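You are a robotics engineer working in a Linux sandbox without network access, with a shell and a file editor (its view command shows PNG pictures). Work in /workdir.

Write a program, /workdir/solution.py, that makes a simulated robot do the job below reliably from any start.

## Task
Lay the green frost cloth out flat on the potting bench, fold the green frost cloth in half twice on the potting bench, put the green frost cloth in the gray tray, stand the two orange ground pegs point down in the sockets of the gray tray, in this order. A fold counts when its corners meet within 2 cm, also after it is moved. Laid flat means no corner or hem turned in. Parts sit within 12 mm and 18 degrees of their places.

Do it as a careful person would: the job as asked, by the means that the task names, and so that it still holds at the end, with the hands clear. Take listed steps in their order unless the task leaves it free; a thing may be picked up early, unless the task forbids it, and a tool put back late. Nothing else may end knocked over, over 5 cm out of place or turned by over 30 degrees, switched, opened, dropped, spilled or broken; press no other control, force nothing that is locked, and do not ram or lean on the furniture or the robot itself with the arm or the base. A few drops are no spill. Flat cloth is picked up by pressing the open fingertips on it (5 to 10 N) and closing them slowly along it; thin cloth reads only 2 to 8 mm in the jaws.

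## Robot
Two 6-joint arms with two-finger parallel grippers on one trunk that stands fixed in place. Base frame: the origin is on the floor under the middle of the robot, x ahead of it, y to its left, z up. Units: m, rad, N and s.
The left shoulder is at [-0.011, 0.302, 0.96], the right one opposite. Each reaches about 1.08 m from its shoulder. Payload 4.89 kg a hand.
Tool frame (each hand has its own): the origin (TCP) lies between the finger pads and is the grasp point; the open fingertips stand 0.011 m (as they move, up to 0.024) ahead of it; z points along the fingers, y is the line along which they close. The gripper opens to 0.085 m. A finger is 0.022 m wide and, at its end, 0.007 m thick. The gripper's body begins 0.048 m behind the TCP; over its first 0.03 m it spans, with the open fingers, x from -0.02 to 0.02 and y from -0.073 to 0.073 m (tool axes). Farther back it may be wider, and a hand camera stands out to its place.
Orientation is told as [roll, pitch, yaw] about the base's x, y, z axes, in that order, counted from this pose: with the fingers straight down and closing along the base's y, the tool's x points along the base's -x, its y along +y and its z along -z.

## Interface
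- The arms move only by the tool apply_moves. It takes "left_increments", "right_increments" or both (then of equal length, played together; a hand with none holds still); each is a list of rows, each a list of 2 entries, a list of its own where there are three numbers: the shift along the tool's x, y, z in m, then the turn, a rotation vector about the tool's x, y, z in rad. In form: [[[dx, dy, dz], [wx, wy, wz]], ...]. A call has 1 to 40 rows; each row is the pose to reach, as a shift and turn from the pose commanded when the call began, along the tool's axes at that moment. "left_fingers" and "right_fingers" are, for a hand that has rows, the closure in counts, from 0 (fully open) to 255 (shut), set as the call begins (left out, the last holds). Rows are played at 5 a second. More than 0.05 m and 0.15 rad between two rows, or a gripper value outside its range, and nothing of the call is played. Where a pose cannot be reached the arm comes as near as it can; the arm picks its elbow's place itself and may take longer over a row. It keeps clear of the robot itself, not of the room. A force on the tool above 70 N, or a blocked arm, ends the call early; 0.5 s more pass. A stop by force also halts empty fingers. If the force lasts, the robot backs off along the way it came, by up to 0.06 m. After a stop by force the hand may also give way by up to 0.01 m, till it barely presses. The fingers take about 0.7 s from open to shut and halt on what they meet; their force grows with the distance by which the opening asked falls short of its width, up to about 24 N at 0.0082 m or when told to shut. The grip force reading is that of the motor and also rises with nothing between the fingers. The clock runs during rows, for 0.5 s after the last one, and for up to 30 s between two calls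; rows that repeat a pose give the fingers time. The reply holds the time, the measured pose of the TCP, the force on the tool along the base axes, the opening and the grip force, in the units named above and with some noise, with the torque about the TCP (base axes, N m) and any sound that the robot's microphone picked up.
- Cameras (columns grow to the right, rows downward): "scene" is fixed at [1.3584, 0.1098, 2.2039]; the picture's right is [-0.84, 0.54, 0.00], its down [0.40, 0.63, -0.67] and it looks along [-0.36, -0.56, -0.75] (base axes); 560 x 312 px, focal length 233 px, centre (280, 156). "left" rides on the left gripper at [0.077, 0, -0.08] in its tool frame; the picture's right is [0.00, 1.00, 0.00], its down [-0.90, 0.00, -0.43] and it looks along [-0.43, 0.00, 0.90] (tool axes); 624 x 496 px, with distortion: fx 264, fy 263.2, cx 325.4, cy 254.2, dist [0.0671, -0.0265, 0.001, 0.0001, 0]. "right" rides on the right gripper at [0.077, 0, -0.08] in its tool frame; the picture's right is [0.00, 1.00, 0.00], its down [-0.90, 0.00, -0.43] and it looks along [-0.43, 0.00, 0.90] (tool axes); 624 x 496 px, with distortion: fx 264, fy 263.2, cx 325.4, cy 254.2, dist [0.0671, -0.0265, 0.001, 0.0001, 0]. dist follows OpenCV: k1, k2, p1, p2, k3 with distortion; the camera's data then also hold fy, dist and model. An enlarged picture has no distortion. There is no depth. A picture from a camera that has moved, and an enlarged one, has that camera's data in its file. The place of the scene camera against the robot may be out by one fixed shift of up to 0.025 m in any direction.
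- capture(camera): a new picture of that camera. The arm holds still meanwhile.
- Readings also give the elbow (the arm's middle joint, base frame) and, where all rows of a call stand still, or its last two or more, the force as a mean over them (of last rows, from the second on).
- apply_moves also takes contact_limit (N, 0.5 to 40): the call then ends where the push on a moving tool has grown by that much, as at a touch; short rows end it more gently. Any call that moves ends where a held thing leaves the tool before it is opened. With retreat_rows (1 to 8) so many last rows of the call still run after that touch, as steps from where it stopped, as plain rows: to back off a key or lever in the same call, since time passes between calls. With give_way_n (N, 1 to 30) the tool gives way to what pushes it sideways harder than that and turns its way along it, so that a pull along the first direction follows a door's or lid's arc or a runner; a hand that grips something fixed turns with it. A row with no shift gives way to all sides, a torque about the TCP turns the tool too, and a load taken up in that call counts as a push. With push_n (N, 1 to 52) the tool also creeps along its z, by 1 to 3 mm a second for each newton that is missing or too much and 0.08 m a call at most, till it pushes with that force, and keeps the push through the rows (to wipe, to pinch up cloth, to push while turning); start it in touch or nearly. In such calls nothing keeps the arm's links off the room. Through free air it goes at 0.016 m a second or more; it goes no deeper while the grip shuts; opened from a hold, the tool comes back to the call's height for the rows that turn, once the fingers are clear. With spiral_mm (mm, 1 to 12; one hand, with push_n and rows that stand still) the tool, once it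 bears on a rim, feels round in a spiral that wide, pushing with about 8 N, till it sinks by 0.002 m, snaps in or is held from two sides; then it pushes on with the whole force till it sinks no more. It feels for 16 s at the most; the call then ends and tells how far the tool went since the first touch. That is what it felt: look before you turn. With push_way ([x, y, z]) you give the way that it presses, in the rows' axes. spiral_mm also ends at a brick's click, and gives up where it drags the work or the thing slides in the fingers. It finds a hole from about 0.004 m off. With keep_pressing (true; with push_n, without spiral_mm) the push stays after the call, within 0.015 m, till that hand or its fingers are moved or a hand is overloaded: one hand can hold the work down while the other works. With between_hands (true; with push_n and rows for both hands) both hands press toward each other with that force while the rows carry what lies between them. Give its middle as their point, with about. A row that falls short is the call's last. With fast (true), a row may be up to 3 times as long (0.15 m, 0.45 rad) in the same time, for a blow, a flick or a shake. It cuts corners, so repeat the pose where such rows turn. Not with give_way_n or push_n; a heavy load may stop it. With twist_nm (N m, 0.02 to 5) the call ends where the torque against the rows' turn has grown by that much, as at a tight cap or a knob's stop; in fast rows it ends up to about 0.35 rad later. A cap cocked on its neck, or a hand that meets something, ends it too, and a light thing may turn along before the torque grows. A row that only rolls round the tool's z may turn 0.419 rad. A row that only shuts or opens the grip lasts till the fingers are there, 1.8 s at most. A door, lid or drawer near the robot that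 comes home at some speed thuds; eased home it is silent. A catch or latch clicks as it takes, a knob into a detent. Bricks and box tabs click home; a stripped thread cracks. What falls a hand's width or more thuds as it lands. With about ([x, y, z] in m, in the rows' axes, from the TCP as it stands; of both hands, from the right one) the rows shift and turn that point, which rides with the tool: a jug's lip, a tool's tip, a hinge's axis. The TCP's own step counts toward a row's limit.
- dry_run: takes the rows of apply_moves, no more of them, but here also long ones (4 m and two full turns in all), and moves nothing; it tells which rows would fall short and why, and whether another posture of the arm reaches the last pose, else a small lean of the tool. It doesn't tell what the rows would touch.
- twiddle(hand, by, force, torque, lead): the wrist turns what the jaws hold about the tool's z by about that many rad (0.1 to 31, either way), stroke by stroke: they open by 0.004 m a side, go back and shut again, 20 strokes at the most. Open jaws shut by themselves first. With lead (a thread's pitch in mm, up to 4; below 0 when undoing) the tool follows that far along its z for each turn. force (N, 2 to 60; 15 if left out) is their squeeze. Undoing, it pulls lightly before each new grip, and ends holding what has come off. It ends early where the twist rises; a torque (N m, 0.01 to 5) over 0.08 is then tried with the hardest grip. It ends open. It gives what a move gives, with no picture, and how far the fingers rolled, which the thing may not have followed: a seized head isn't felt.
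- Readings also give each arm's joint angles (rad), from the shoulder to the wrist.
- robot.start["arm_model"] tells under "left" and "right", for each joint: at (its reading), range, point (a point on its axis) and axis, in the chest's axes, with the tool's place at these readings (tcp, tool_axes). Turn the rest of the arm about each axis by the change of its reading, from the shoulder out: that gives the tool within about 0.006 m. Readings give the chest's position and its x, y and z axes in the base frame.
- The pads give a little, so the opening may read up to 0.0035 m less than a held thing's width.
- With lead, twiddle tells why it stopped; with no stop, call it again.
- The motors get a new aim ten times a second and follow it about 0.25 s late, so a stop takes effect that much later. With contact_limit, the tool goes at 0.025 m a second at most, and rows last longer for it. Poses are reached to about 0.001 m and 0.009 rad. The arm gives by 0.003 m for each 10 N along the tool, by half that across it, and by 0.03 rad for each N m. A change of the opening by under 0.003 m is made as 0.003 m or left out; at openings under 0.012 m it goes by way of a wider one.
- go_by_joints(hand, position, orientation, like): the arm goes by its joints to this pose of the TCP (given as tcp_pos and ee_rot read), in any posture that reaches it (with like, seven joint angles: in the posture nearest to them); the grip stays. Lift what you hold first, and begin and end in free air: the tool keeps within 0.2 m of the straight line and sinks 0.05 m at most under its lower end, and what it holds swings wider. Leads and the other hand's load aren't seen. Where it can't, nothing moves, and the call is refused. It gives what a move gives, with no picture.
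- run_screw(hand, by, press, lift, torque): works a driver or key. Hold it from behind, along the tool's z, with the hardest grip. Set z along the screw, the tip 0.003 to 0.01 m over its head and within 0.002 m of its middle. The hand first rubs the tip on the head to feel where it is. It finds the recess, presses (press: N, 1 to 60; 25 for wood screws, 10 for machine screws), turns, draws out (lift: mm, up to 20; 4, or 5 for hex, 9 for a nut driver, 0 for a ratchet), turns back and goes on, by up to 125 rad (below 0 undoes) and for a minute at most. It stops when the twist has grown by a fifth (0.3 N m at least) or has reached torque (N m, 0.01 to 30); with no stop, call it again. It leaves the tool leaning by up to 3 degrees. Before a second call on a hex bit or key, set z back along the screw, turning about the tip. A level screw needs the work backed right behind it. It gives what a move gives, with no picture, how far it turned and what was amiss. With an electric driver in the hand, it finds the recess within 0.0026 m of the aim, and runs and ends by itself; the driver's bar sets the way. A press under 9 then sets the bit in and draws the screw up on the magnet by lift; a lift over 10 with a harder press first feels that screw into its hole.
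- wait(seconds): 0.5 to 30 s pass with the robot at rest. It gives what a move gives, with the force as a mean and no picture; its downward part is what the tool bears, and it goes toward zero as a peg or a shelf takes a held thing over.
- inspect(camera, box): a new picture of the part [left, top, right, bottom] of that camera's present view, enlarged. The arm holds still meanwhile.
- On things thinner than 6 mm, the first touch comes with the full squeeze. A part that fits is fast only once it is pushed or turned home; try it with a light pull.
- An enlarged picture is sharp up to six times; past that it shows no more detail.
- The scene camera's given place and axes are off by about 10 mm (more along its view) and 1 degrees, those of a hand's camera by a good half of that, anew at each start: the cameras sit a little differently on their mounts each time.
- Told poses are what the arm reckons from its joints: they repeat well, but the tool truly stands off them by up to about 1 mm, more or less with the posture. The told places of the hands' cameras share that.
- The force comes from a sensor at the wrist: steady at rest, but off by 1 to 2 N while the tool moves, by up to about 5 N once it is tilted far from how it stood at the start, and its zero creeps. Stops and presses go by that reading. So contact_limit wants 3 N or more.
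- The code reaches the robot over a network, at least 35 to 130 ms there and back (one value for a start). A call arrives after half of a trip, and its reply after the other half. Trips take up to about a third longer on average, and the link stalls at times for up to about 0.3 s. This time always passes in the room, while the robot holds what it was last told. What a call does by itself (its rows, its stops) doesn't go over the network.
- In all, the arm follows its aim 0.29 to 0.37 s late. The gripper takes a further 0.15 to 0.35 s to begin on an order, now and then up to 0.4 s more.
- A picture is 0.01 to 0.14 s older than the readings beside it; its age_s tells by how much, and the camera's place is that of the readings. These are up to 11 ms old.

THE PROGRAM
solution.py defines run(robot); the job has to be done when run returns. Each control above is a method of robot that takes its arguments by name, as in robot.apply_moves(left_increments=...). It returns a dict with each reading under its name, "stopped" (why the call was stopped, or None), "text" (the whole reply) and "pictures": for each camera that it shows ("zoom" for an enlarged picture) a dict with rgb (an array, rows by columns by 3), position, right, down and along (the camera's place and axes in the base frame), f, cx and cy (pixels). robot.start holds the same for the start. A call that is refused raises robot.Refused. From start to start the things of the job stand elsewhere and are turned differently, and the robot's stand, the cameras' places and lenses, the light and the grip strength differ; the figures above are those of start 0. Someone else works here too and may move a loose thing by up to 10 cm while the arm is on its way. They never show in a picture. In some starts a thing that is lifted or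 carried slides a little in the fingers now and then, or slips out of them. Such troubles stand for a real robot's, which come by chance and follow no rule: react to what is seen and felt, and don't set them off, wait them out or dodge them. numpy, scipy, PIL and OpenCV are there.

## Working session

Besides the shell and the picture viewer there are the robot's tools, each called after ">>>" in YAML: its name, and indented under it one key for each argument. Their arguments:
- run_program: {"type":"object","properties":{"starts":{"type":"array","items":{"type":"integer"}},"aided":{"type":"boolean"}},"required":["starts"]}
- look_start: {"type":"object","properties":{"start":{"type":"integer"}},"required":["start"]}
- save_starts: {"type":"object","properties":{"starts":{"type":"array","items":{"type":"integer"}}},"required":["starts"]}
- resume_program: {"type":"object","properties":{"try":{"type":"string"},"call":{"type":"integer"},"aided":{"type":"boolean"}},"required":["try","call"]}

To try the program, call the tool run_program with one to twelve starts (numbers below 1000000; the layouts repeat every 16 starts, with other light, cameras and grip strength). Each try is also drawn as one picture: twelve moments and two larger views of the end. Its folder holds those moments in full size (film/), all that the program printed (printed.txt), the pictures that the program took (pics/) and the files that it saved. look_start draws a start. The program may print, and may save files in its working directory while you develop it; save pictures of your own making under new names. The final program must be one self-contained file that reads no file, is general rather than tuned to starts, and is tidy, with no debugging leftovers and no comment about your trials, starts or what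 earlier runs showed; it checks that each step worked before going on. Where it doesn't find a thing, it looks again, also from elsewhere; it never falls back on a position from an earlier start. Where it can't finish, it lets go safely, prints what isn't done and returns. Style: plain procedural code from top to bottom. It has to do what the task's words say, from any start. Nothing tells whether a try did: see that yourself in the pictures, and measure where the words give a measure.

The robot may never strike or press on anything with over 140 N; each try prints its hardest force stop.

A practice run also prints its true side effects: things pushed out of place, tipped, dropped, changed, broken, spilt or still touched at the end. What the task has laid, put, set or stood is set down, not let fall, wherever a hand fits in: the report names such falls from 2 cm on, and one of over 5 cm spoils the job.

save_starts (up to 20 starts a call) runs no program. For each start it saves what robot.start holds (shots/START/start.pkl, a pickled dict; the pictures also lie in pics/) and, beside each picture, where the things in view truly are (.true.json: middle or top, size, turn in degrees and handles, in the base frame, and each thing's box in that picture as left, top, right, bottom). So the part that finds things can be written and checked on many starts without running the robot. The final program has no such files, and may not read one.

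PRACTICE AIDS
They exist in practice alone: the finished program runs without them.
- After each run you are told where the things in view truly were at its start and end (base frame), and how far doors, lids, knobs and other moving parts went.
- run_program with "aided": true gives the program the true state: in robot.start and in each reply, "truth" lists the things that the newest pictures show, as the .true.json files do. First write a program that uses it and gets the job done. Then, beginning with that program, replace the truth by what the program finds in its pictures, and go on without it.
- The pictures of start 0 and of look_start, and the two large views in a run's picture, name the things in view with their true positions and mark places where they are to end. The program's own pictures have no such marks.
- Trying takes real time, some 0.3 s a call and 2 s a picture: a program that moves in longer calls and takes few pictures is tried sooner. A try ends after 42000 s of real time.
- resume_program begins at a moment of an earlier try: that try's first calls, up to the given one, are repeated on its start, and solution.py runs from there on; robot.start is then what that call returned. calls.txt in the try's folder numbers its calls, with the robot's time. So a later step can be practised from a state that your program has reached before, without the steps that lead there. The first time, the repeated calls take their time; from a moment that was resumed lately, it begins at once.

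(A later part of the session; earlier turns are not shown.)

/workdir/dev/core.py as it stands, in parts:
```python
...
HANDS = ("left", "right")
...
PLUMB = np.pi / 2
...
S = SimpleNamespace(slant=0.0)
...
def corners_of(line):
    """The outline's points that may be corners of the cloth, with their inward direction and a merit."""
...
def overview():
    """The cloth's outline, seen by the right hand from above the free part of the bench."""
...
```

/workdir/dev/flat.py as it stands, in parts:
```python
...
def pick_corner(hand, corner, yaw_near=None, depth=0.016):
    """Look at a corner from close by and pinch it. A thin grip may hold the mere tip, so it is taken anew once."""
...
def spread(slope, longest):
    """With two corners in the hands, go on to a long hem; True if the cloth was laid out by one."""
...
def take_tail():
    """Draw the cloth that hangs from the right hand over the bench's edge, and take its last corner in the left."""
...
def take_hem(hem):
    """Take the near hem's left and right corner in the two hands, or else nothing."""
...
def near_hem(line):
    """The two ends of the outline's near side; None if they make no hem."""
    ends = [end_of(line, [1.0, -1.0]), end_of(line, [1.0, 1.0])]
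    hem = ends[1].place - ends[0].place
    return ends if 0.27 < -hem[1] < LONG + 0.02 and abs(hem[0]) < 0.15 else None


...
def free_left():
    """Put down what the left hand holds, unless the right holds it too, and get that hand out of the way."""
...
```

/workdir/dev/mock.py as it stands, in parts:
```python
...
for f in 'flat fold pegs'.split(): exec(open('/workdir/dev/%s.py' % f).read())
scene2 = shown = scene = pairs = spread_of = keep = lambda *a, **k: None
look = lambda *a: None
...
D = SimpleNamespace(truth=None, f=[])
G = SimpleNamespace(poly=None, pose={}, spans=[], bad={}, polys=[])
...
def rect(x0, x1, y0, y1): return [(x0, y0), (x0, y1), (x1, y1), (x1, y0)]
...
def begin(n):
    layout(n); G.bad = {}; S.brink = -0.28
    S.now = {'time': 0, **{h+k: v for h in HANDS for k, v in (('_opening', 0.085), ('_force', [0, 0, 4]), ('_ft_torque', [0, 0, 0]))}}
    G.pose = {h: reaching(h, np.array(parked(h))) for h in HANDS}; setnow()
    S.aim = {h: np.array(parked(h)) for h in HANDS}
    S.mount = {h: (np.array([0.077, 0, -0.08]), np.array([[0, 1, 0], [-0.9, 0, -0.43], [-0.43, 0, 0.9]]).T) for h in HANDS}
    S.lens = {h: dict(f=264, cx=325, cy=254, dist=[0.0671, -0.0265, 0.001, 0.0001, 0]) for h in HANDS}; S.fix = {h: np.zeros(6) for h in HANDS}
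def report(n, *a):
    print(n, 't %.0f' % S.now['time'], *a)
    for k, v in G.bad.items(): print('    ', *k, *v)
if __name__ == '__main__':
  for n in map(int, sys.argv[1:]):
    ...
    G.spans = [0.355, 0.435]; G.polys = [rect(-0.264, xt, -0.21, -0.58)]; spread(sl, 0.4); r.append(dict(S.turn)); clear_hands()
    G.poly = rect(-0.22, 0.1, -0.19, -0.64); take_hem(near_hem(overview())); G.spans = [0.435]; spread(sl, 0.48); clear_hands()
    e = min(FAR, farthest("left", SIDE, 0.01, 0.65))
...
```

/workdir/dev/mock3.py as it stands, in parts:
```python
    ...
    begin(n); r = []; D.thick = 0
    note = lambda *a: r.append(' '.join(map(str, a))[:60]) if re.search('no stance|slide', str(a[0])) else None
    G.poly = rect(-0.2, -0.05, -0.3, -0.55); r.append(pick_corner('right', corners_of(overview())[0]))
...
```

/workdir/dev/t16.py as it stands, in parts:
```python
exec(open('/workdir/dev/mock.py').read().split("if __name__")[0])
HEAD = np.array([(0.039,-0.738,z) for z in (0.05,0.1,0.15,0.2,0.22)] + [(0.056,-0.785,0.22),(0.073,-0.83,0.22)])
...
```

```bash
cd /workdir; sed -n 401,700p dev/core.py; cat dev/mk.sh dev/s.sh dev/v.sh
```

```text
    shade = cv2.GaussianBlur(shade, (0, 0), 0.0006 / view.cell)
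    return lambda points: cv2.remap(shade, ((points - view.corner) / view.cell).astype(np.float32), None,
                                    cv2.INTER_LINEAR, borderMode=cv2.BORDER_REPLICATE)


def rings_in(view):
    """Places that look like a socket's mouth in a view drawn at its height, with their merits, the best first."""
    at, grid = shade_of(view), np.dstack([view.x, view.y])
    rings = sum(np.tanh((at(grid + 0.012 * way) - at(grid + 0.0085 * way)) / 0.2)
                for way in along(np.arange(16) * np.pi / 8).T) / 16 * view.shown
    rings = cv2.GaussianBlur(rings.astype(np.float32), (0, 0), 0.0007 / view.cell)
    peaks = (rings == cv2.dilate(rings, np.ones((15, 15)))) & (rings > 0.35)
    return sorted(zip(grid[peaks], rings[peaks]), key=lambda ring: -ring[1])[:25]


def tray_in(view):
    """The tray's middle, yaw and sockets in a view drawn at the height of its rim; None if it does not show."""
    at, rings, best = shade_of(view), rings_in(view), (0.9, None)
    for left, left_merit in rings:
        for right, right_merit in rings:
            if abs(np.linalg.norm(left - right) - 2 * SOCKET[1]) < 0.006:
                across = unit(left - right)
                ahead = np.array([across[1], -across[0]])
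                middle = (left + right) / 2 - SOCKET[0] * ahead
                walls = middle + np.array([np.outer(np.linspace(-0.13, 0.0, 30), ahead) + side * 0.122 * across
                                           for side in (1, -1)])
                rim = np.tanh(np.ptp([at(walls + shift * across) for shift in np.linspace(-0.004, 0.004, 7)], axis=0) / 0.3)
                merit = min(left_merit, right_merit) + rim.mean(1).min()
                if merit > best[0]:
                    best = merit, SimpleNamespace(middle=middle, yaw=heading(ahead), sockets=[left, right], merit=merit)
    return best[1]


def landmarks(picture):
    """Distinct spots on the bench in a picture: their rays in the camera's axes, looks and bearings."""
    place, axes = camera(picture, np.zeros(6))
    view = top_view(picture, np.zeros(6), place, 1.3 * place[2], 0.0, place[2] / 300)
    usable = (cv2.erode(view.shown.astype(np.uint8), np.ones((9, 9))) > 0) & (view.pixels[..., 1] < FINGERS_ROW)
    usable &= (view.x > EDGE) & (view.x < 0.2) & (view.y > -0.75)
    keys, looks = cv2.SIFT_create(2000, contrastThreshold=0.006).detectAndCompute(
        cv2.cvtColor(view.rgb, cv2.COLOR_RGB2GRAY), usable.astype(np.uint8))
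    spots = np.array([[*((np.array(k.pt) - 0.25) * view.cell + view.corner), 0] for k in keys]).reshape(-1, 3)
    return SimpleNamespace(spots=spots, rays=(spots - place) @ axes, looks=looks, angles=np.radians([k.angle for k in keys]))


def mount_error(pictures):
    """The camera's shift and turn on its mount that make the pictures agree."""
    marks, pairs = [landmarks(p) for p in pictures], []
    for i, a in enumerate(marks):
        for j, b in enumerate(marks[:i]):
            if min(len(a.spots), len(b.spots)) > 1:
                same = np.array([(m.queryIdx, m.trainIdx) for m, n in cv2.BFMatcher().knnMatch(a.looks, b.looks, k=2)
                                 if m.distance < 0.8 * n.distance], int).reshape(-1, 2).T
                same = same[:, (np.linalg.norm(a.spots[same[0]] - b.spots[same[1]], axis=1) < 0.04)
                            & (np.cos(a.angles[same[0]] - b.angles[same[1]]) > 0.9)]
                pairs.append(((i, a.rays[same[0]]), (j, b.rays[same[1]])))

    def misses(fix):
        cameras, gaps = [camera(p, fix) for p in pictures], [0.05 * fix]
        for pair in pairs:
            ends = []
            for index, rays in pair:
                place, rays = cameras[index][0], rays @ cameras[index][1].T
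                ends.append(place[:2] - rays[:, :2] * place[2] / rays[:, 2:])
            gaps.append((ends[0] - ends[1]).ravel())
        return np.concatenate(gaps)

    fix = np.zeros(6)
    for scale in (0.01, 0.003, 0.001, 0.0005):
        fix = least_squares(misses, fix, loss="cauchy", f_scale=scale, x_scale=0.01).x
    return fix


def snap(hand):
    return act("capture", camera=hand)["pictures"][hand]


def lens_now(hand):
    """The data of a hand's camera as it stands."""
    place, axes = tool(hand)
    return dict(S.lens[hand], position=S.origin + S.axes @ (place + axes @ S.mount[hand][0]),
                **dict(zip(("right", "down", "along"), (S.axes @ axes @ S.mount[hand][1]).T)))


def enlarged(hand, middle, half, height, lowest=FINGERS_ROW):
    """A sharp picture of a level square, from where the hand stands."""
    lens = lens_now(hand)
    pixels = project(lens, S.fix[hand], np.array([[middle[0] + a, middle[1] + b, height]
                                                  for a in (-half, 0, half) for b in (-half, 0, half)]))
    low, high = np.maximum(pixels.min(0), 0), np.minimum(pixels.max(0), [lens["rgb"].shape[1], lowest])
    return act("inspect", camera=hand, box=[int(v) for v in (*low, *high)])["pictures"]["zoom"]


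def zoom(hand, middle, half, height=0.002, cell=0.001, lowest=FINGERS_ROW):
    return top_view(enlarged(hand, middle, half, height, lowest), S.fix[hand], middle, half, height, cell)


def eye_pose(hand, eye, *angles):
    """The pose that puts the hand's camera at a place."""
    return (*(np.array(eye) - attitude(*angles) @ S.mount[hand][0]), *angles, *[0] * (3 - len(angles)))


# ------------------------------------------------------------------ survey

def wake(robot):
    S.robot, S.now = robot, robot.start
    set_frame((0, 0, 0.8), 0.0)
    S.lens = {h: robot.start["pictures"][h] for h in HANDS}
    S.fix = {h: np.zeros(6) for h in HANDS}
    S.mount = {}
    for hand in HANDS:
        (place, axes), (eye, eye_axes) = tool(hand), camera(S.lens[hand], S.fix[hand])
        S.mount[hand] = axes.T @ (eye - place), axes.T @ eye_axes


def find_kit():
    """Take the bench's frame roughly from the two pegs, seen from high above."""
    for ahead, aside, yaw in ((0.5, 0.0, 0.0), (0.6, 0.15, 0.3), (0.42, -0.15, -0.3), (0.65, -0.1, 0.0)):
        move(left=[(ahead, aside + 0.25, 0.47, yaw)], right=[(ahead, aside - 0.3, 0.47, yaw)], fingers=0, settle=1)
        for hand in HANDS:
            pegs = pegs_in(top_view(snap(hand), S.fix[hand], (0.6, 0.0), 0.8, 0.022, 0.002))
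            for a in pegs:
                for b in pegs:
                    gap = b.place - a.place
                    if 0.1 < np.linalg.norm(gap) < 0.18 and a.way @ b.way < -0.9 and cross(a.place, gap) > 0:
                        yaw = heading(gap) - np.pi / 2
                        set_frame((*((a.place + b.place) / 2 + 0.227 * along(yaw)), S.origin[2]), yaw)
                        return
    raise Unfinished("the pegs and the tray were not found")


def survey():
    """Measure the bench's height and edge, the cameras' mounts and the tray, whose middle becomes the frame's origin."""
    find_kit()
    move(left=[(-0.21, 0.2, 0.3, 0.0), (None, None, 0.055)], right=[(-0.05, -0.45, 0.4, 0.0), ()], fingers=255)
    if not touch("left", (None, None, -0.02)):
        raise Unfinished("the bench was not felt")
    S.origin[2] += tool("left")[0][2] - TIP
    S.aim["left"][2] = TIP
    move(left=[(None, None, 0.25)])
    eyes = {"left": (-0.2, 0.06, 0.32), "right": (-0.1, -0.45, 0.32)}
    pictures = {h: [] for h in HANDS}
    for angles in ((1.0, -0.2, 0.0), (0.0, -0.2, 0.4), (0.0, -0.2, -0.4), (-0.9, -0.2, 0.0), (0.0, 0.1, 0.0)):
        move(**{h: [eye_pose(h, eyes[h], *angles)] for h in HANDS}, fingers=0, settle=2)
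        for hand in HANDS:
            pictures[hand].append(snap(hand))
    for hand in HANDS:
        S.fix[hand] = mount_error(pictures[hand])
        note('fix', hand, (S.fix[hand] * 1000).round(1))
    tray = find_tray()
    set_frame(S.origin + S.axes @ [*tray.middle, 0], heading(S.axes[:, 0]) + tray.yaw)
    S.tray, S.brink = SimpleNamespace(middle=np.zeros(2), yaw=0.0), feel_edge()


def feel_edge():
    """Where the bench's front face is, by a touch with the side of the shut fingertips."""
    park("right")
    move(left=[lift("left", 0.15), (EDGE - 0.035, SIDE - 0.04, 0.1, 0.0, 0.0, 0.0), (None, None, TIP - 0.012)], fingers=255)
    if not touch("left", (EDGE + 0.02,)):
        raise Unfinished("the bench's edge was not felt")
    brink = tips_of("left")[0] + 0.011
    note('brink', round(brink, 4), S.now['left_force'])
    move(left=[(brink - 0.02,), lift("left", 0.15)])
    return brink


def find_tray():
    for x, y, z, yaw in ((-0.2, 0.0, 0.32, 0.0), (-0.17, 0.06, 0.36, 0.4), (-0.25, -0.05, 0.42, -0.3)):
        move(left=[eye_pose("left", (x, y, z), yaw, 0.0)], fingers=0, settle=1)
        tray = tray_in(zoom("left", (-0.1, 0.0), 0.2, RIM, 0.0007))
        if tray:
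            return tray
    raise Unfinished("the tray was not found")


# ------------------------------------------------------------------- cloth

def look_over(hand, eye, near, far):
    """Bring a hand's camera to a place, or as far toward it as the arm gets, with a stretch of the bench in view."""
    for x in np.arange(eye[0], -0.5, -0.02):
        pose = eye_pose(hand, (x, *eye[1:]), 0.0, np.arctan2(np.array([near, far]) - x, eye[2]).mean() - 0.18)
        if within_reach(hand, pose):
            break
    move(**{hand: [lift(hand, 0.15), pose]}, step=SWIFT, fingers=0, settle=1)


def overview():
    """The cloth's outline, seen by the right hand from above the free part of the bench."""
    for y, height, half in ((-0.45, 0.52, 0.36), (-0.35, 0.6, 0.5), (-0.55, 0.58, 0.5)):
        look_over("right", (max(-0.12, S.shoulder["right"][0] + 0.45), y, height), -0.3, 0.22)
        view = zoom("right", (-0.04, y - 0.02), half)
        line = outline_of(view, green_of(view) * ((view.x < -0.01) | (view.y > -0.725)) * (view.x < 0.25))
        shown('over', view, line)
        if line is not None and len(line) > 100:
            return line
    raise Unfinished("the cloth was not found")


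def roomy(spot, yaw, tilt, level):
    """Whether the hand and its camera stay clear of the bench, the kit and the things beyond the free part."""
    tips, axes = np.array([*spot, level]), attitude(yaw, tilt)
    x, y, z = tips + axes @ [0.1, 0, -0.104]
    body = tips + np.array([(a, b, -c) for a in (-0.03, 0.03) for b in (-0.06, 0.06) for c in (0.075, 0.1, 0.13)]) @ axes.T
    in_tray = (np.abs(body) < (0.15, 0.13, RIM + 0.008)).all(1).any() and not level
    return z > (0.1 if y > -0.16 else 0.06) and not (in_tray or x > -0.04 and y < -0.7 or x > 0.15 and y > -0.25)


def pinch_attitude(hand, spots, closing, yaw_near=None, level=0.0):
    """Yaw and tilt, with level fingertips, that reach some spots and close as nearly as may be along a direction."""
    bearing, options = bearing_to(hand, spots[0]), []
    for half_turn in (0, np.pi):
        for skew in np.arange(-8, 9) / 10:
            yaw = bearing + wrap(heading(closing) - np.pi / 2 + half_turn + skew - bearing)
            for tilt in np.arange(-8, 4) / 10:
                cost = 2 * abs(skew) + abs(tilt) + 0.15 * abs(yaw - (bearing if yaw_near is None else yaw_near))
                options.append((cost, yaw, tilt))
    for _, yaw, tilt in sorted(options):
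        if (roomy(spots[0], yaw, tilt, level)
                and all(within_reach(hand, tips_at(spot, z, yaw, tilt)) for spot in spots for z in (0.0, 0.03))
                and all(clearance({hand: tips_at(spots[0], z, yaw, tilt)}) > 0.175 for z in (0.0, 0.1))):
            return yaw, tilt
    return None


def tips_at(spot, height, yaw, tilt, roll=0.0):
    """The pose that has the shut fingertips at a height over a spot."""
    return (*(np.array([*spot, height]) - TIP * attitude(yaw, tilt, roll)[:, 2]), yaw, tilt, roll)


def tips_of(hand):
    place, axes = tool(hand)
    return place + TIP * axes[:, 2]


def holds(hand):
    return 0.0008 < S.now[hand + "_opening"] < 0.02


def ahead_at(opening):
    """How far the fingertips stand ahead of the TCP."""
    return TIP - 0.057 + np.sqrt(0.057 ** 2 - (opening / 2 - 0.0063) ** 2)


def standing(spot, height, opening, yaw, tilt, roll):
    """The pose that has the point between the fingertips over a spot and their lowest edge at a height."""
    axes = attitude(yaw, tilt, roll)
    drop = 0.011 * abs(axes[2, 0]) + (opening / 2 + 0.007) * abs(axes[2, 1])
    return (*(np.array([*spot, height + drop]) - ahead_at(opening) * axes[:, 2]), yaw, tilt, roll)


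def hold_at(hand, place, inward, depth, yaw_near=None, level=0.0):
    """How a hand may pinch the cloth so far inward of a place; None if it cannot."""
    stance = pinch_attitude(hand, [place + share * depth * inward for share in (0.45, 1.0)], inward, yaw_near, level)
    return stance and SimpleNamespace(spot=place[:2] + depth * inward, depth=depth, yaw=stance[0], tilt=stance[1],
                                      side=np.sign(along(stance[0] + np.pi / 2) @ inward))


def pinch(hand, hold, roll=0.07, level=0.0):
    """Press the open fingertips on the cloth, close them along it and lift a little; tells the opening.

    The roll lowers the outer finger, for an edge. A stiff arm closes the fingers bit by bit and eases off.
    """
    stance, wide = (hold.yaw, hold.tilt, roll * hold.side), min(2 * hold.depth + 0.01, 0.062) if roll else 0.045
    way = [lift(hand, level + 0.1)] + [tips_at(hold.spot, level + z, *stance) for z in (0.08, 0.015)]
    move(**{hand: way}, fingers=counts(wide), settle=1)
    zero = load_on(hand); D.f = []
    touch(hand, tips_at(hold.spot, -0.015, *stance))
    press(hand, zero)
    if wide > 0.055 or radius(hand) < 0.58:
        for opening in (0.7 * wide + 0.003, 0.4 * wide + 0.008, 0.02, 0.016, 0.0125):
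            grip([hand], counts(opening), rows=1)
            load = load_on(hand) - zero; D.f.append(round(load))
            if load > 9:
                rise(hand, [min(0.00013 * (load - 4), 0.004)])
        rise(hand, [0.001])
    rise(hand, [0, 0.008, 0.016], **{hand + "_fingers": 255})
    note('   pinch', hand, hold.depth, S.now[hand + "_opening"], near(hand), *D.f)
    return S.now[hand + "_opening"]
#!/bin/sh
cd /workdir; cat dev/core.py dev/dbg.py $(for x in "$@"; do echo dev/$x.py; done) > solution.py; python3 -m py_compile solution.py
#!/bin/sh
# s.sh RUN starts... : one-line story per start
r=$1; shift; for s in "$@"; do echo "== $s"; grep -E "${P:-gather|pinch|span|STOP|slide|area|turn out|FLAT|F1|F2|tray|UNFIN|PEGS|SHORT|no stance}" /workdir/runs/${r}_start$s/log.txt | grep -vE "${X:-zzzz}" | sed -E 's/np.float64//g; s/array//g; s/ +/ /g; s/gather /g/; s/pinch //; s/ \[[-0-9, ]*\] 0\./ 0./; s/STOP stopped in row [0-9]+ //; s/the held thing left.*/lost/; s/the force on the tool.*/FORCE/; s/left/L/g; s/right/R/g; s/0\.00/./g; s/span (0\.[0-9]+).*/SPAN \1/; s/slide .*/slide/; s/turn out .*/plough/; s/, /,/g; s/ 0\.0[0-9]+ / /; s/area 0/A/; s/box [^ ]* //; s/SHORT.*row [0-9]+: (.{25}).*/SHORT \1/' | cut -c1-${W:-110} | tr -d '\n' | sed -E 's/ ([0-9]+) ([A-Za-z(])/;\1 \2/g'; echo; done
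#!/bin/sh
# v.sh RUNGLOB pattern cols height : equal-height montage
cd /workdir; python3 - "$@" <<'P'
import sys, glob, re, os, cv2, numpy as np
run, pat, cols, H = sys.argv[1], sys.argv[2], int(sys.argv[3]), int(sys.argv[4])
ds = sorted(glob.glob('runs/%s_start*' % run), key=lambda d: (d[:8], int(re.search(r'start(\d+)', d).group(1))))
if len(sys.argv) > 5: ds = [d for d in ds if re.search(r'start(\d+)', d).group(1) in sys.argv[5].split(',')]
rows = []
for d in ds:
    ims = []
    for f in sorted(glob.glob(d+'/*.jpg')):
        if re.search(pat, os.path.basename(f)):
            im = cv2.imread(f); im = cv2.resize(im, (im.shape[1]*H//im.shape[0], H), interpolation=cv2.INTER_AREA)
            cv2.putText(im, d[5:8]+'/'+f.split('_start')[1][:-4], (3, 13), 0, 0.42, (0, 255, 255), 1); ims.append(im)
    rows.append(ims)
if cols < 0: rows = [sum(rows, [])]; cols = -cols
rows = [np.hstack(r[i:i+cols]) for r in rows for i in range(0, len(r), cols)]
W = max(r.shape[1] for r in rows)
out = np.vstack([np.pad(r, ((0, 0), (0, W-r.shape[1]), (0, 0))) for r in rows]); cv2.imwrite('dev/m.png', out); print(out.shape)
P
```

```bash
cd /workdir; sed -i 's/^scene2 = shown = scene = pairs = spread_of = keep = /scene2 = shown = scene = pairs = spread_of = keep = peek = /' dev/mock.py
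python3 - <<'E'
s=open('/workdir/dev/mock3.py').read()
s=s.replace("    G.poly = rect(-0.22, 0.1, -0.19, -0.64); take_hem", """    S.turn = {h: np.pi/2 for h in HANDS}; G.spans = [0.345, 0.43]
    G.polys = [rect(-0.25, 0.0, -0.2, -0.56)]; r.append(('LS', spread(PLUMB, 0.6))); free_left()
    S.turn = {h: np.pi/2 for h in HANDS}; G.spans = [0.55, 0.345, 0.43]
    G.polys = [[(-0.264, -0.21), (-0.264, -0.73), (0.0, -0.53), (-0.04, -0.47), (0.0, -0.42)], rect(-0.25, 0.0, -0.2, -0.56)]; r.append(('LS2', spread(PLUMB, 0.6))); free_left()
    G.poly = rect(-0.22, 0.1, -0.19, -0.56); take_hem(near_hem(overview())); G.spans = [0.345, 0.43]; G.polys = [rect(-0.25, 0.0, -0.2, -0.56)]; r.append(('LS3', spread(0.0, 0.41))); free_left()
    G.poly = rect(-0.22, 0.1, -0.19, -0.64); take_hem""",1)
open('/workdir/dev/mock3.py','w').write(s)
E
ls dev/cal | tr '\n' ' '; (time python3 dev/mock3.py 0 1 2 3 > /tmp/m3a.txt 2>&1) 2>/tmp/t3 & python3 dev/mock3.py 5 7 8 9 > /tmp/m3b.txt 2>&1 & python3 dev/mock3.py 10 11 14 15 29 > /tmp/m3c.txt 2>&1 & wait; cat /tmp/m3?.txt | cut -c1-330; cat /tmp/t3; nproc
```

```text
0.pkl 1.pkl 10.pkl 11.pkl 14.pkl 15.pkl 16.pkl 17.pkl 19.pkl 2.pkl 21.pkl 23.pkl 24.pkl 25.pkl 26.pkl 27.pkl 29.pkl 3.pkl 30.pkl 31.pkl 32.pkl 33.pkl 34.pkl 35.pkl 37.pkl 39.pkl 40.pkl 41.pkl 42.pkl 43.pkl 45.pkl 46.pkl 5.pkl 7.pkl 8.pkl 9.pkl Traceback (most recent call last):
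  File "/workdir/dev/mock3.py", line 14, in <module>
    G.poly = rect(-0.22, 0.1, -0.19, -0.56); take_hem(near_hem(overview())); G.spans = [0.345, 0.43]; G.polys = [rect(-0.25, 0.0, -0.2, -0.56)]; r.append(('LS3', spread(0.0, 0.41))); free_left()
                                             ~~~~~~~~^^^^^^^^^^^^^^^^^^^^^^
  File "<string>", line 297, in take_hem
TypeError: cannot unpack non-iterable NoneType object
Traceback (most recent call last):
  File "/workdir/dev/mock3.py", line 14, in <module>
    G.poly = rect(-0.22, 0.1, -0.19, -0.56); take_hem(near_hem(overview())); G.spans = [0.345, 0.43]; G.polys = [rect(-0.25, 0.0, -0.2, -0.56)]; r.append(('LS3', spread(0.0, 0.41))); free_left()
                                             ~~~~~~~~^^^^^^^^^^^^^^^^^^^^^^
  File "<string>", line 297, in take_hem
TypeError: cannot unpack non-iterable NoneType object
Traceback (most recent call last):
  File "/workdir/dev/mock3.py", line 14, in <module>
    G.poly = rect(-0.22, 0.1, -0.19, -0.56); take_hem(near_hem(overview())); G.spans = [0.345, 0.43]; G.polys = [rect(-0.25, 0.0, -0.2, -0.56)]; r.append(('LS3', spread(0.0, 0.41))); free_left()
                                             ~~~~~~~~^^^^^^^^^^^^^^^^^^^^^^
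  File "<string>", line 297, in take_hem
TypeError: cannot unpack non-iterable NoneType object

real	0m21.890s
user	0m14.693s
sys	0m0.136s
2
```

```bash
cd /workdir; sed -i 's/G.poly = rect(-0.22, 0.1, -0.19, -0.56); take_hem/print(r, G.polys, G.spans); G.polys = []; G.poly = rect(-0.22, 0.1, -0.19, -0.56); take_hem/' dev/mock3.py; sed -i "s/re.search('no stance|slide'/re.search('no stance|slide|side|span'/" dev/mock3.py; python3 dev/mock3.py 0 2>&1 | cut -c1-1500
```

```text
[True, True, "span 0.550 [(0.002, '', 10), (0.002, '', 0)] [0, 0, 4]", "span 0.429 [(0.002, '', -156), (0.002, '', -91)] [0, 0, 4]", True, ('LS', False), ('LS2', False)] [[(-0.264, -0.21), (-0.264, -0.73), (0.0, -0.53), (-0.04, -0.47), (0.0, -0.42)], [(-0.25, -0.2), (-0.25, -0.56), (0.0, -0.56), (0.0, -0.2)]] [0.55, 0.345, 0.43]
0 t 389 [True, True, "span 0.550 [(0.002, '', 10), (0.002, '', 0)] [0, 0, 4]", "span 0.429 [(0.002, '', -156), (0.002, '', -91)] [0, 0, 4]", True, ('LS', False), ('LS2', False), "span 0.343 [(0.002, '', 90), (0.002, '', -90)] [0, 0, 4]", 'side [-0.251 -0.199] 1.0', "span 0.428 [(0.002, '', 25), (0.002, '', -91)] [0, 0, 4]", ('LS3', True), "span 0.432 [(0.002, '', 90), (0.002, '', -91)] [0, 0, 4]", True, ' slide [-0.029 -0.27 ] [0.05 0.003] [ 0. -0. 0.] [0, 0, ', True, ' slide [ 0.028 -0.559] [ 0.088 -0.01 ] [0. 0.2 0. ] [0, 0', True, ' slide [ 0.048 -0.271] [0.068 0.005] [0. 0.1 0. ] [0, 0, ', True, ' slide [-0.212 -0.592] [ 0. -0.031] [ 0. -0.1 0. ] [0', True, ' slide [ 0.105 -0.592] [ 0. -0.021] [0. 0.2 0. ] [0, 0', True, ' slide [ 0.082 -0.218] [0.022 0. ] [0. 0.1 0. ] [0, 0, ', True, ' slide [ 0.081 -0.615] [0.022 0. ] [-0. 0.2 0. ] [0, ', True]
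```

```bash
cd /workdir; cat > dev/mock5.py <<'E'
exec(open('/workdir/dev/mock.py').read().split("if __name__")[0])
import re
for n in map(int, sys.argv[1:]):
    begin(n); r = []; D.thick = 0
    note = lambda *a: r.append(re.sub(r"\(0.002, '', ", '', ' '.join(map(str, a)))[:32]) if re.search('no stance|side|span|turn out', str(a[0])) else None
    def kite():
        G.polys = []; G.poly = rect(-0.2, -0.05, -0.3, -0.55); pick_corner('right', corners_of(overview())[0])
        G.poly = [(-0.235, -0.25), (-0.19, -0.35), (-0.1, -0.35), (-0.12, -0.23)]; G.pulls = 4; take_tail(); S.turn = {h: np.pi/2 for h in HANDS}
    kite(); G.spans = [0.345, 0.43]; G.polys = [rect(-0.25, 0.0, -0.2, -0.56)]; r.append(('LS', spread(PLUMB, 0.6))); free_left()
    kite(); G.spans = [0.55, 0.345, 0.43]
    G.polys = [[(-0.264, -0.21), (-0.264, -0.73), (0.0, -0.53), (-0.04, -0.47), (0.0, -0.42)], rect(-0.25, 0.0, -0.2, -0.56)]; r.append(('LS2', spread(PLUMB, 0.6))); free_left()
    G.polys = []; G.poly = rect(-0.22, 0.1, -0.19, -0.56); take_hem(near_hem(overview())); G.spans = [0.345, 0.43]; G.polys = [rect(-0.25, 0.0, -0.2, -0.56)]; r.append(('LS3', spread(0.0, 0.41))); free_left()
    report(n, re.sub(r' +', ' ', str(r)))
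E
python3 dev/mock5.py 0 1 2 3 5 7 > /tmp/m3a.txt 2>&1 &  python3 dev/mock5.py 8 9 10 11 14 15 29 > /tmp/m3c.txt 2>&1 & wait; cat /tmp/m3a.txt /tmp/m3c.txt | cut -c1-420
```

```text
0 t 317 ['span 0.387 [10), 0)] [0, 0, 4]', 'span 0.428 [-156), -91)] [0, 0, ', ('LS', True), 'span 0.550 [10), 0)] [0, 0, 4]', 'span 0.390 [-156), -91)] [0, 0, ', ('LS2', True), 'span 0.343 [90), -90)] [0, 0, 4]', 'side [-0.251 -0.199] 1.0', 'span 0.428 [25), -91)] [0, 0, 4]', ('LS3', True)]
1 t 353 ['span 0.387 [17), 0)] [0, 0, 4]', 'span 0.428 [-148), -90)] [0, 0, ', ('LS', True), 'span 0.550 [17), 0)] [0, 0, 4]', 'span 0.390 [-148), -90)] [0, 0, ', ('LS2', True), 'span 0.343 [88), -90)] [0, 0, 4]', 'side [-0.251 -0.199] 1.0', 'span 0.429 [33), -90)] [0, 0, 4]', ('LS3', True)]
     arms long_side<spread 0.008 [[-0.31, -0.2, 0.43], [-0.31, -0.58, 0.43]]
2 t 321 ['span 0.387 [0), 0)] [0, 0, 4]', 'span 0.428 [-162), -90)] [0, 0, ', ('LS', True), 'span 0.550 [0), 0)] [0, 0, 4]', 'span 0.390 [-162), -90)] [0, 0, ', ('LS2', True), 'span 0.343 [90), -90)] [0, 0, 4]', 'side [-0.251 -0.199] 1.0', 'span 0.427 [19), -90)] [0, 0, 4]', ('LS3', True)]
3 t 319 ['span 0.387 [0), 0)] [0, 0, 4]', 'span 0.428 [-162), -90)] [0, 0, ', ('LS', True), 'span 0.550 [0), 0)] [0, 0, 4]', 'span 0.390 [-162), -90)] [0, 0, ', ('LS2', True), 'span 0.343 [90), -90)] [0, 0, 4]', 'side [-0.251 -0.199] 1.0', 'span 0.427 [19), -90)] [0, 0, 4]', ('LS3', True)]
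5 t 316 ['span 0.387 [4), 0)] [0, 0, 4]', 'span 0.428 [-160), -90)] [0, 0, ', ('LS', True), 'span 0.550 [4), 0)] [0, 0, 4]', 'span 0.390 [-160), -90)] [0, 0, ', ('LS2', True), 'span 0.343 [90), -90)] [0, 0, 4]', 'side [-0.251 -0.199] 1.0', 'span 0.427 [21), -90)] [0, 0, 4]', ('LS3', True)]
7 t 321 ['span 0.387 [0), 0)] [0, 0, 4]', 'span 0.428 [-162), -90)] [0, 0, ', ('LS', True), 'span 0.550 [0), 0)] [0, 0, 4]', 'span 0.390 [-162), -90)] [0, 0, ', ('LS2', True), 'span 0.343 [90), -90)] [0, 0, 4]', 'side [-0.251 -0.199] 1.0', 'span 0.427 [19), -90)] [0, 0, 4]', ('LS3', True)]
8 t 337 ['span 0.387 [0), 0)] [0, 0, 4]', 'span 0.428 [-162), -90)] [0, 0, ', ('LS', True), 'span 0.550 [0), 0)] [0, 0, 4]', 'span 0.390 [-162), -90)] [0, 0, ', ('LS2', True), 'span 0.343 [90), -90)] [0, 0, 4]', 'side [-0.251 -0.199] 1.0', 'span 0.427 [19), -90)] [0, 0, 4]', ('LS3', True)]
9 t 351 ['span 0.387 [14), 0)] [0, 0, 4]', 'span 0.428 [-150), -90)] [0, 0, ', ('LS', True), 'span 0.550 [14), 0)] [0, 0, 4]', 'span 0.390 [-150), -90)] [0, 0, ', ('LS2', True), 'span 0.343 [89), -90)] [0, 0, 4]', 'side [-0.251 -0.199] 1.0', 'span 0.429 [31), -90)] [0, 0, 4]', ('LS3', True)]
     arms long_side<spread 0.007 [[-0.31, -0.2, 0.38], [-0.31, -0.57, 0.38]]
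10 t 337 ['span 0.387 [0), 0)] [0, 0, 4]', 'span 0.428 [-162), -90)] [0, 0, ', ('LS', True), 'span 0.550 [0), 0)] [0, 0, 4]', 'span 0.390 [-162), -90)] [0, 0, ', ('LS2', True), 'span 0.343 [90), -90)] [0, 0, 4]', 'side [-0.251 -0.199] 1.0', 'span 0.427 [19), -90)] [0, 0, 4]', ('LS3', True)]
11 t 367 ['span 0.387 [0), 0)] [0, 0, 4]', 'span 0.428 [-162), -90)] [0, 0, ', ('LS', True), 'span 0.547 [0), 0)] [0, 0, 4]', 'span 0.390 [-162), -90)] [0, 0, ', ('LS2', True), 'span 0.343 [90), -90)] [0, 0, 4]', 'side [-0.251 -0.199] 1.0', 'span 0.430 [19), -90)] [0, 0, 4]', ('LS3', True)]
14 t 314 ['span 0.387 [0), 0)] [0, 0, 4]', 'span 0.428 [-162), -90)] [0, 0, ', ('LS', True), 'span 0.550 [0), 0)] [0, 0, 4]', 'span 0.390 [-162), -90)] [0, 0, ', ('LS2', True), 'span 0.343 [90), -90)] [0, 0, 4]', 'side [-0.251 -0.199] 1.0', 'span 0.427 [19), -90)] [0, 0, 4]', ('LS3', True)]
15 t 348 ['span 0.387 [0), 0)] [0, 0, 4]', 'span 0.428 [-162), -90)] [0, 0, ', ('LS', True), 'span 0.550 [0), 0)] [0, 0, 4]', 'span 0.390 [-162), -90)] [0, 0, ', ('LS2', True), 'span 0.343 [90), -90)] [0, 0, 4]', 'side [-0.251 -0.199] 1.0', 'span 0.427 [19), -90)] [0, 0, 4]', ('LS3', True)]
Traceback (most recent call last):
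  File "/workdir/dev/mock5.py", line 4, in <module>
    begin(n); r = []; D.thick = 0
    ~~~~~^^^
  File "<string>", line 69, in begin
  File "<string>", line 7, in layout
KeyError: 29
```

```bash
cd /workdir; python3 dev/mock2.py 0 1 2 3 5 7 > /tmp/m3a.txt 2>&1 &  python3 dev/mock2.py 8 9 10 11 14 15 > /tmp/m3c.txt 2>&1 & wait; cat /tmp/m3a.txt /tmp/m3c.txt | cut -c1-420; python3 dev/clean.py
```

```text
0 t 232 [True, ' scoop left [-0.291 -0.22 ] beyond 0.015 0.9 0.0 1.0', ('r', np.float64(-1.6), np.float64(0.0), [-0.13, -0.22]), True, ' scoop right [-0.291 -0.265] beyond 0.015 0.9 0.0 1.0', True, np.True_, ('r', np.float64(0.9), np.float64(0.0), [-0.08, 0.07])]
     tray right touch<pinch 0.002 [[-0.45, 0.67, 0.36], [-0.08, 0.07, 0.02]]
     tray right press<pinch 0.016 [[-0.45, 0.67, 0.36], [-0.08, 0.07, 0.01]]
     tray right pinch<<lambda> 0.016 [[-0.45, 0.67, 0.36], [-0.08, 0.07, 0.01]]
1 t 252 [True, ' scoop left [-0.291 -0.22 ] beyond 0.015 0.9 0.0 1.0', ('r', np.float64(-1.6), np.float64(0.0), [-0.13, -0.22]), True, ' scoop right [-0.291 -0.265] beyond 0.015 0.9 0.0 0.0', True, np.True_, ('r', np.float64(0.9), np.float64(0.0), [-0.08, 0.07])]
     strain left lead<second_fold 0.0 [[-0.05, -0.25, 0.25], [-0.02, -0.43, 0.26]]
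     tray right touch<pinch 0.002 [[-0.45, 0.51, 0.36], [-0.08, 0.07, 0.02]]
     tray right press<pinch 0.016 [[-0.45, 0.51, 0.36], [-0.08, 0.07, 0.01]]
     tray right pinch<<lambda> 0.016 [[-0.45, 0.51, 0.36], [-0.08, 0.07, 0.01]]
2 t 240 [True, ' scoop left [-0.291 -0.22 ] beyond 0.015 0.9 0.0 1.0', ('r', np.float64(-1.6), np.float64(0.0), [-0.13, -0.22]), True, ' scoop left [-0.291 -0.265] beyond 0.015 0.9 0.0 1.0', True, np.True_, ('l', np.float64(0.9), np.float64(0.0), [-0.08, 0.07])]
     tray left touch<pinch 0.002 [[-0.08, 0.07, 0.02], [-0.25, -0.8, 0.36]]
     tray left press<pinch 0.016 [[-0.08, 0.07, 0.01], [-0.25, -0.8, 0.36]]
     tray left pinch<<lambda> 0.016 [[-0.08, 0.07, 0.01], [-0.25, -0.8, 0.36]]
3 t 215 [True, ' scoop left [-0.291 -0.22 ] beyond 0.015 0.9 0.0 1.0', ('r', np.float64(-1.6), np.float64(0.0), [-0.13, -0.22]), True, ' scoop left [-0.291 -0.265] beyond 0.015 0.9 0.0 1.0', True, np.True_, ('l', np.float64(0.9), np.float64(0.0), [-0.08, 0.07])]
     tray left touch<pinch 0.002 [[-0.08, 0.07, 0.02], [-0.25, -0.8, 0.36]]
     tray left press<pinch 0.016 [[-0.08, 0.07, 0.01], [-0.25, -0.8, 0.36]]
     tray left pinch<<lambda> 0.016 [[-0.08, 0.07, 0.01], [-0.25, -0.8, 0.36]]
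5 t 214 [True, ' scoop left [-0.291 -0.22 ] beyond 0.015 0.9 0.0 1.0', ('r', np.float64(-1.6), np.float64(0.0), [-0.13, -0.22]), True, ' scoop left [-0.291 -0.265] beyond 0.015 0.9 0.0 1.0', True, np.True_, ('l', np.float64(0.9), np.float64(0.0), [-0.08, 0.07])]
     tray left touch<pinch 0.002 [[-0.08, 0.07, 0.02], [-0.25, -0.8, 0.36]]
     tray left press<pinch 0.016 [[-0.08, 0.07, 0.01], [-0.25, -0.8, 0.36]]
     tray left pinch<<lambda> 0.016 [[-0.08, 0.07, 0.01], [-0.25, -0.8, 0.36]]
7 t 239 [True, ' scoop left [-0.291 -0.22 ] beyond 0.015 0.9 0.0 1.0', ('r', np.float64(-1.6), np.float64(0.0), [-0.13, -0.22]), True, ' scoop left [-0.291 -0.265] beyond 0.015 0.9 0.0 1.0', True, np.True_, ('r', np.float64(0.9), np.float64(0.0), [-0.08, 0.07])]
     tray right touch<pinch 0.002 [[-0.45, 0.64, 0.36], [-0.08, 0.07, 0.02]]
     tray right press<pinch 0.016 [[-0.45, 0.64, 0.36], [-0.08, 0.07, 0.01]]
     tray right pinch<<lambda> 0.016 [[-0.45, 0.64, 0.36], [-0.08, 0.07, 0.01]]
8 t 253 [True, ' scoop left [-0.291 -0.22 ] beyond 0.015 0.9 0.0 1.0', ('r', np.float64(-1.6), np.float64(0.0), [-0.13, -0.22]), True, ' scoop left [-0.291 -0.265] beyond 0.015 0.9 0.0 1.0', True, np.True_, ('l', np.float64(0.9), np.float64(0.0), [-0.08, 0.07])]
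     tray left touch<pinch 0.002 [[-0.08, 0.07, 0.02], [-0.25, -0.8, 0.36]]
     tray left press<pinch 0.015 [[-0.08, 0.07, 0.01], [-0.25, -0.8, 0.36]]
     tray left pinch<<lambda> 0.015 [[-0.08, 0.07, 0.01], [-0.25, -0.8, 0.36]]
9 t 296 [True, ' scoop left [-0.291 -0.22 ] beyond 0.015 0.9 0.0 1.0', ('r', np.float64(-1.6), np.float64(0.0), [-0.13, -0.22]), True, ' scoop right [-0.291 -0.265] beyond 0.015 0.9 0.0 1.0', True, np.True_, ('r', np.float64(0.9), np.float64(0.0), [-0.08, 0.07])]
     arms park<take_middles 0.01 [[-0.23, -0.32, 0.2], [-0.15, -0.8, 0.36]]
     tray right touch<pinch 0.002 [[-0.45, 0.41, 0.36], [-0.08, 0.07, 0.02]]
     tray right press<pinch 0.016 [[-0.45, 0.41, 0.36], [-0.08, 0.07, 0.01]]
     tray right pinch<<lambda> 0.016 [[-0.45, 0.41, 0.36], [-0.08, 0.07, 0.01]]
10 t 252 [True, ' scoop left [-0.291 -0.22 ] beyond 0.015 0.9 0.0 1.0', ('r', np.float64(-1.6), np.float64(0.0), [-0.13, -0.22]), True, ' scoop left [-0.291 -0.265] beyond 0.015 0.9 0.0 1.0', True, np.True_, ('l', np.float64(0.9), np.float64(0.0), [-0.08, 0.07])]
     strain right release<first_fold 0.002 [[-0.13, -0.22, 0.04], [-0.1, -0.64, 0.04]]
     tray left touch<pinch 0.002 [[-0.08, 0.07, 0.02], [-0.25, -0.8, 0.36]]
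     tray left press<pinch 0.015 [[-0.08, 0.07, 0.01], [-0.25, -0.8, 0.36]]
     tray left pinch<<lambda> 0.015 [[-0.08, 0.07, 0.01], [-0.25, -0.8, 0.36]]
11 t 252 [True, ' scoop left [-0.291 -0.27 ] beyond 0.015 0.8 0.0 1.0', ('r', np.float64(-1.6), np.float64(0.0), [-0.13, -0.27]), True, ' scoop left [-0.291 -0.275] beyond 0.015 0.8 0.0 1.0', True, np.True_, ('r', np.float64(0.9), np.float64(0.0), [-0.08, 0.07])]
     arms turn_out<first_fold 0.005 [[-0.25, -0.65, 0.06], [-0.13, -0.8, 0.36]]
     beam left scoop<take_stack 0.009 [[-0.29, -0.3, 0.01], [-0.13, -0.8, 0.36]]
     beamk left scoop<take_stack 0.009 [[-0.29, -0.29, 0.01], [-0.13, -0.8, 0.36]]
     strain left park<free_left 0.009 [[-0.18, 0.03, 0.26], [-0.26, -0.48, 0.11]]
     tray right touch<pinch 0.002 [[-0.3, 0.54, 0.36], [-0.08, 0.07, 0.02]]
     tray right press<pinch 0.016 [[-0.3, 0.54, 0.36], [-0.08, 0.07, 0.01]]
     tray right pinch<<lambda> 0.016 [[-0.3, 0.54, 0.36], [-0.08, 0.07, 0.01]]
14 t 213 [True, ' scoop left [-0.291 -0.22 ] beyond 0.015 0.9 0.0 1.0', ('r', np.float64(-1.6), np.float64(0.0), [-0.13, -0.22]), True, ' scoop left [-0.291 -0.265] beyond 0.015 0.9 0.0 1.0', True, np.True_, ('l', np.float64(0.9), np.float64(0.0), [-0.08, 0.07])]
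     tray left touch<pinch 0.002 [[-0.08, 0.07, 0.02], [-0.25, -0.8, 0.36]]
     tray left press<pinch 0.016 [[-0.08, 0.07, 0.01], [-0.25, -0.8, 0.36]]
     tray left pinch<<lambda> 0.016 [[-0.08, 0.07, 0.01], [-0.25, -0.8, 0.36]]
15 t 253 [True, ' scoop left [-0.291 -0.22 ] beyond 0.015 0.9 0.0 1.0', ('r', np.float64(-1.6), np.float64(0.0), [-0.13, -0.22]), True, ' scoop left [-0.291 -0.265] beyond 0.015 0.9 0.0 1.0', True, np.True_, ('r', np.float64(0.9), np.float64(0.0), [-0.08, 0.07])]
     tray right touch<pinch 0.002 [[-0.45, 0.59, 0.36], [-0.08, 0.07, 0.02]]
     tray right press<pinch 0.016 [[-0.45, 0.59, 0.36], [-0.08, 0.07, 0.01]]
     tray right pinch<<lambda> 0.016 [[-0.45, 0.59, 0.36], [-0.08, 0.07, 0.01]]
unused: []
1633 lines; longest 142
```

```bash
cd /workdir; for f in core flat fold; do cp dev/$f.py dev/${f}_104.py; done; dev/mk.sh flat fold pegs main; grep -n "def boot" -A25 dev/dbg.py | head -50
```

```text
41:def boot(robot, fresh=False):
42-    """survey once per start number, cached for resumed runs"""
43-    f = '/workdir/dev/cal/%d.pkl' % N
44-    if os.path.exists(f) and not fresh:
45-        c = pickle.load(open(f, 'rb')); S.robot = robot; S.now = robot.start if 'left_tcp_pos' in robot.start else robot.wait(seconds=0.5)
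46-        S.lens, S.fix, S.mount = c['lens'], c['fix'], c['mount']; set_frame(c['origin'], c['yaw']); S.brink = c.get('brink') or -0.2845; S.tray = SimpleNamespace(middle=np.zeros(2), yaw=0.0)
47-    else:
48-        if 'left' not in robot.start.get('pictures', {}):
49-            robot.start['pictures'] = {h: robot.capture(camera=h)['pictures'][h] for h in HANDS + ('scene',)}
50-        wake(robot); survey(); cache()
51-def cache():
52-    note('frame', S.origin.round(4), np.degrees(heading(S.axes[:, 0])).round(2))
53-    os.makedirs('/workdir/dev/cal', exist_ok=True)
54-    pickle.dump(dict(brink=S.brink, lens=S.lens, fix=S.fix, mount=S.mount, origin=S.origin, yaw=heading(S.axes[:, 0])), open('/workdir/dev/cal/%d.pkl' % N, 'wb'))
55-def exp():
56-    n = int(open('/workdir/dev/exp.txt').read()); open('/workdir/dev/exp.txt', 'w').write(str(n+1)); return n
57-def tips(hand, i=None):
58-    act('inspect', camera=hand, box=[255, 265, 395, 376])
59-    K = ks() - tool(hand)[0]; near = np.argsort(np.linalg.norm(K, axis=1))[:2]
60-    note(hand, 'open', S.now[hand+'_opening'], {int(i): (K[i]*1000).round().astype(int).tolist() for i in near if np.linalg.norm(K[i]) < 0.08})
61-def scene2(tag, p, half):
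62-    c = S.scenecam = getattr(S, 'scenecam', None) or S.robot.start['pictures'].get('scene') or S.robot.capture(camera='scene')['pictures']['scene']
63-    d = S.origin + S.axes @ p - c['position']; Dz = d @ c['along']
64-    u = c['cx'] + c['f']*(d @ c['right'])/Dz; v = c['cy'] + c['f']*(d @ c['down'])/Dz; s = c['f']*half/Dz
65-    keep(tag, act('inspect', camera='scene', box=[int(max(0, u-s)), int(max(0, v-s)), int(min(560, u+s)), int(min(312, v+s))])['pictures']['zoom']['rgb']); truth(tag)
66-def near(hand):
```

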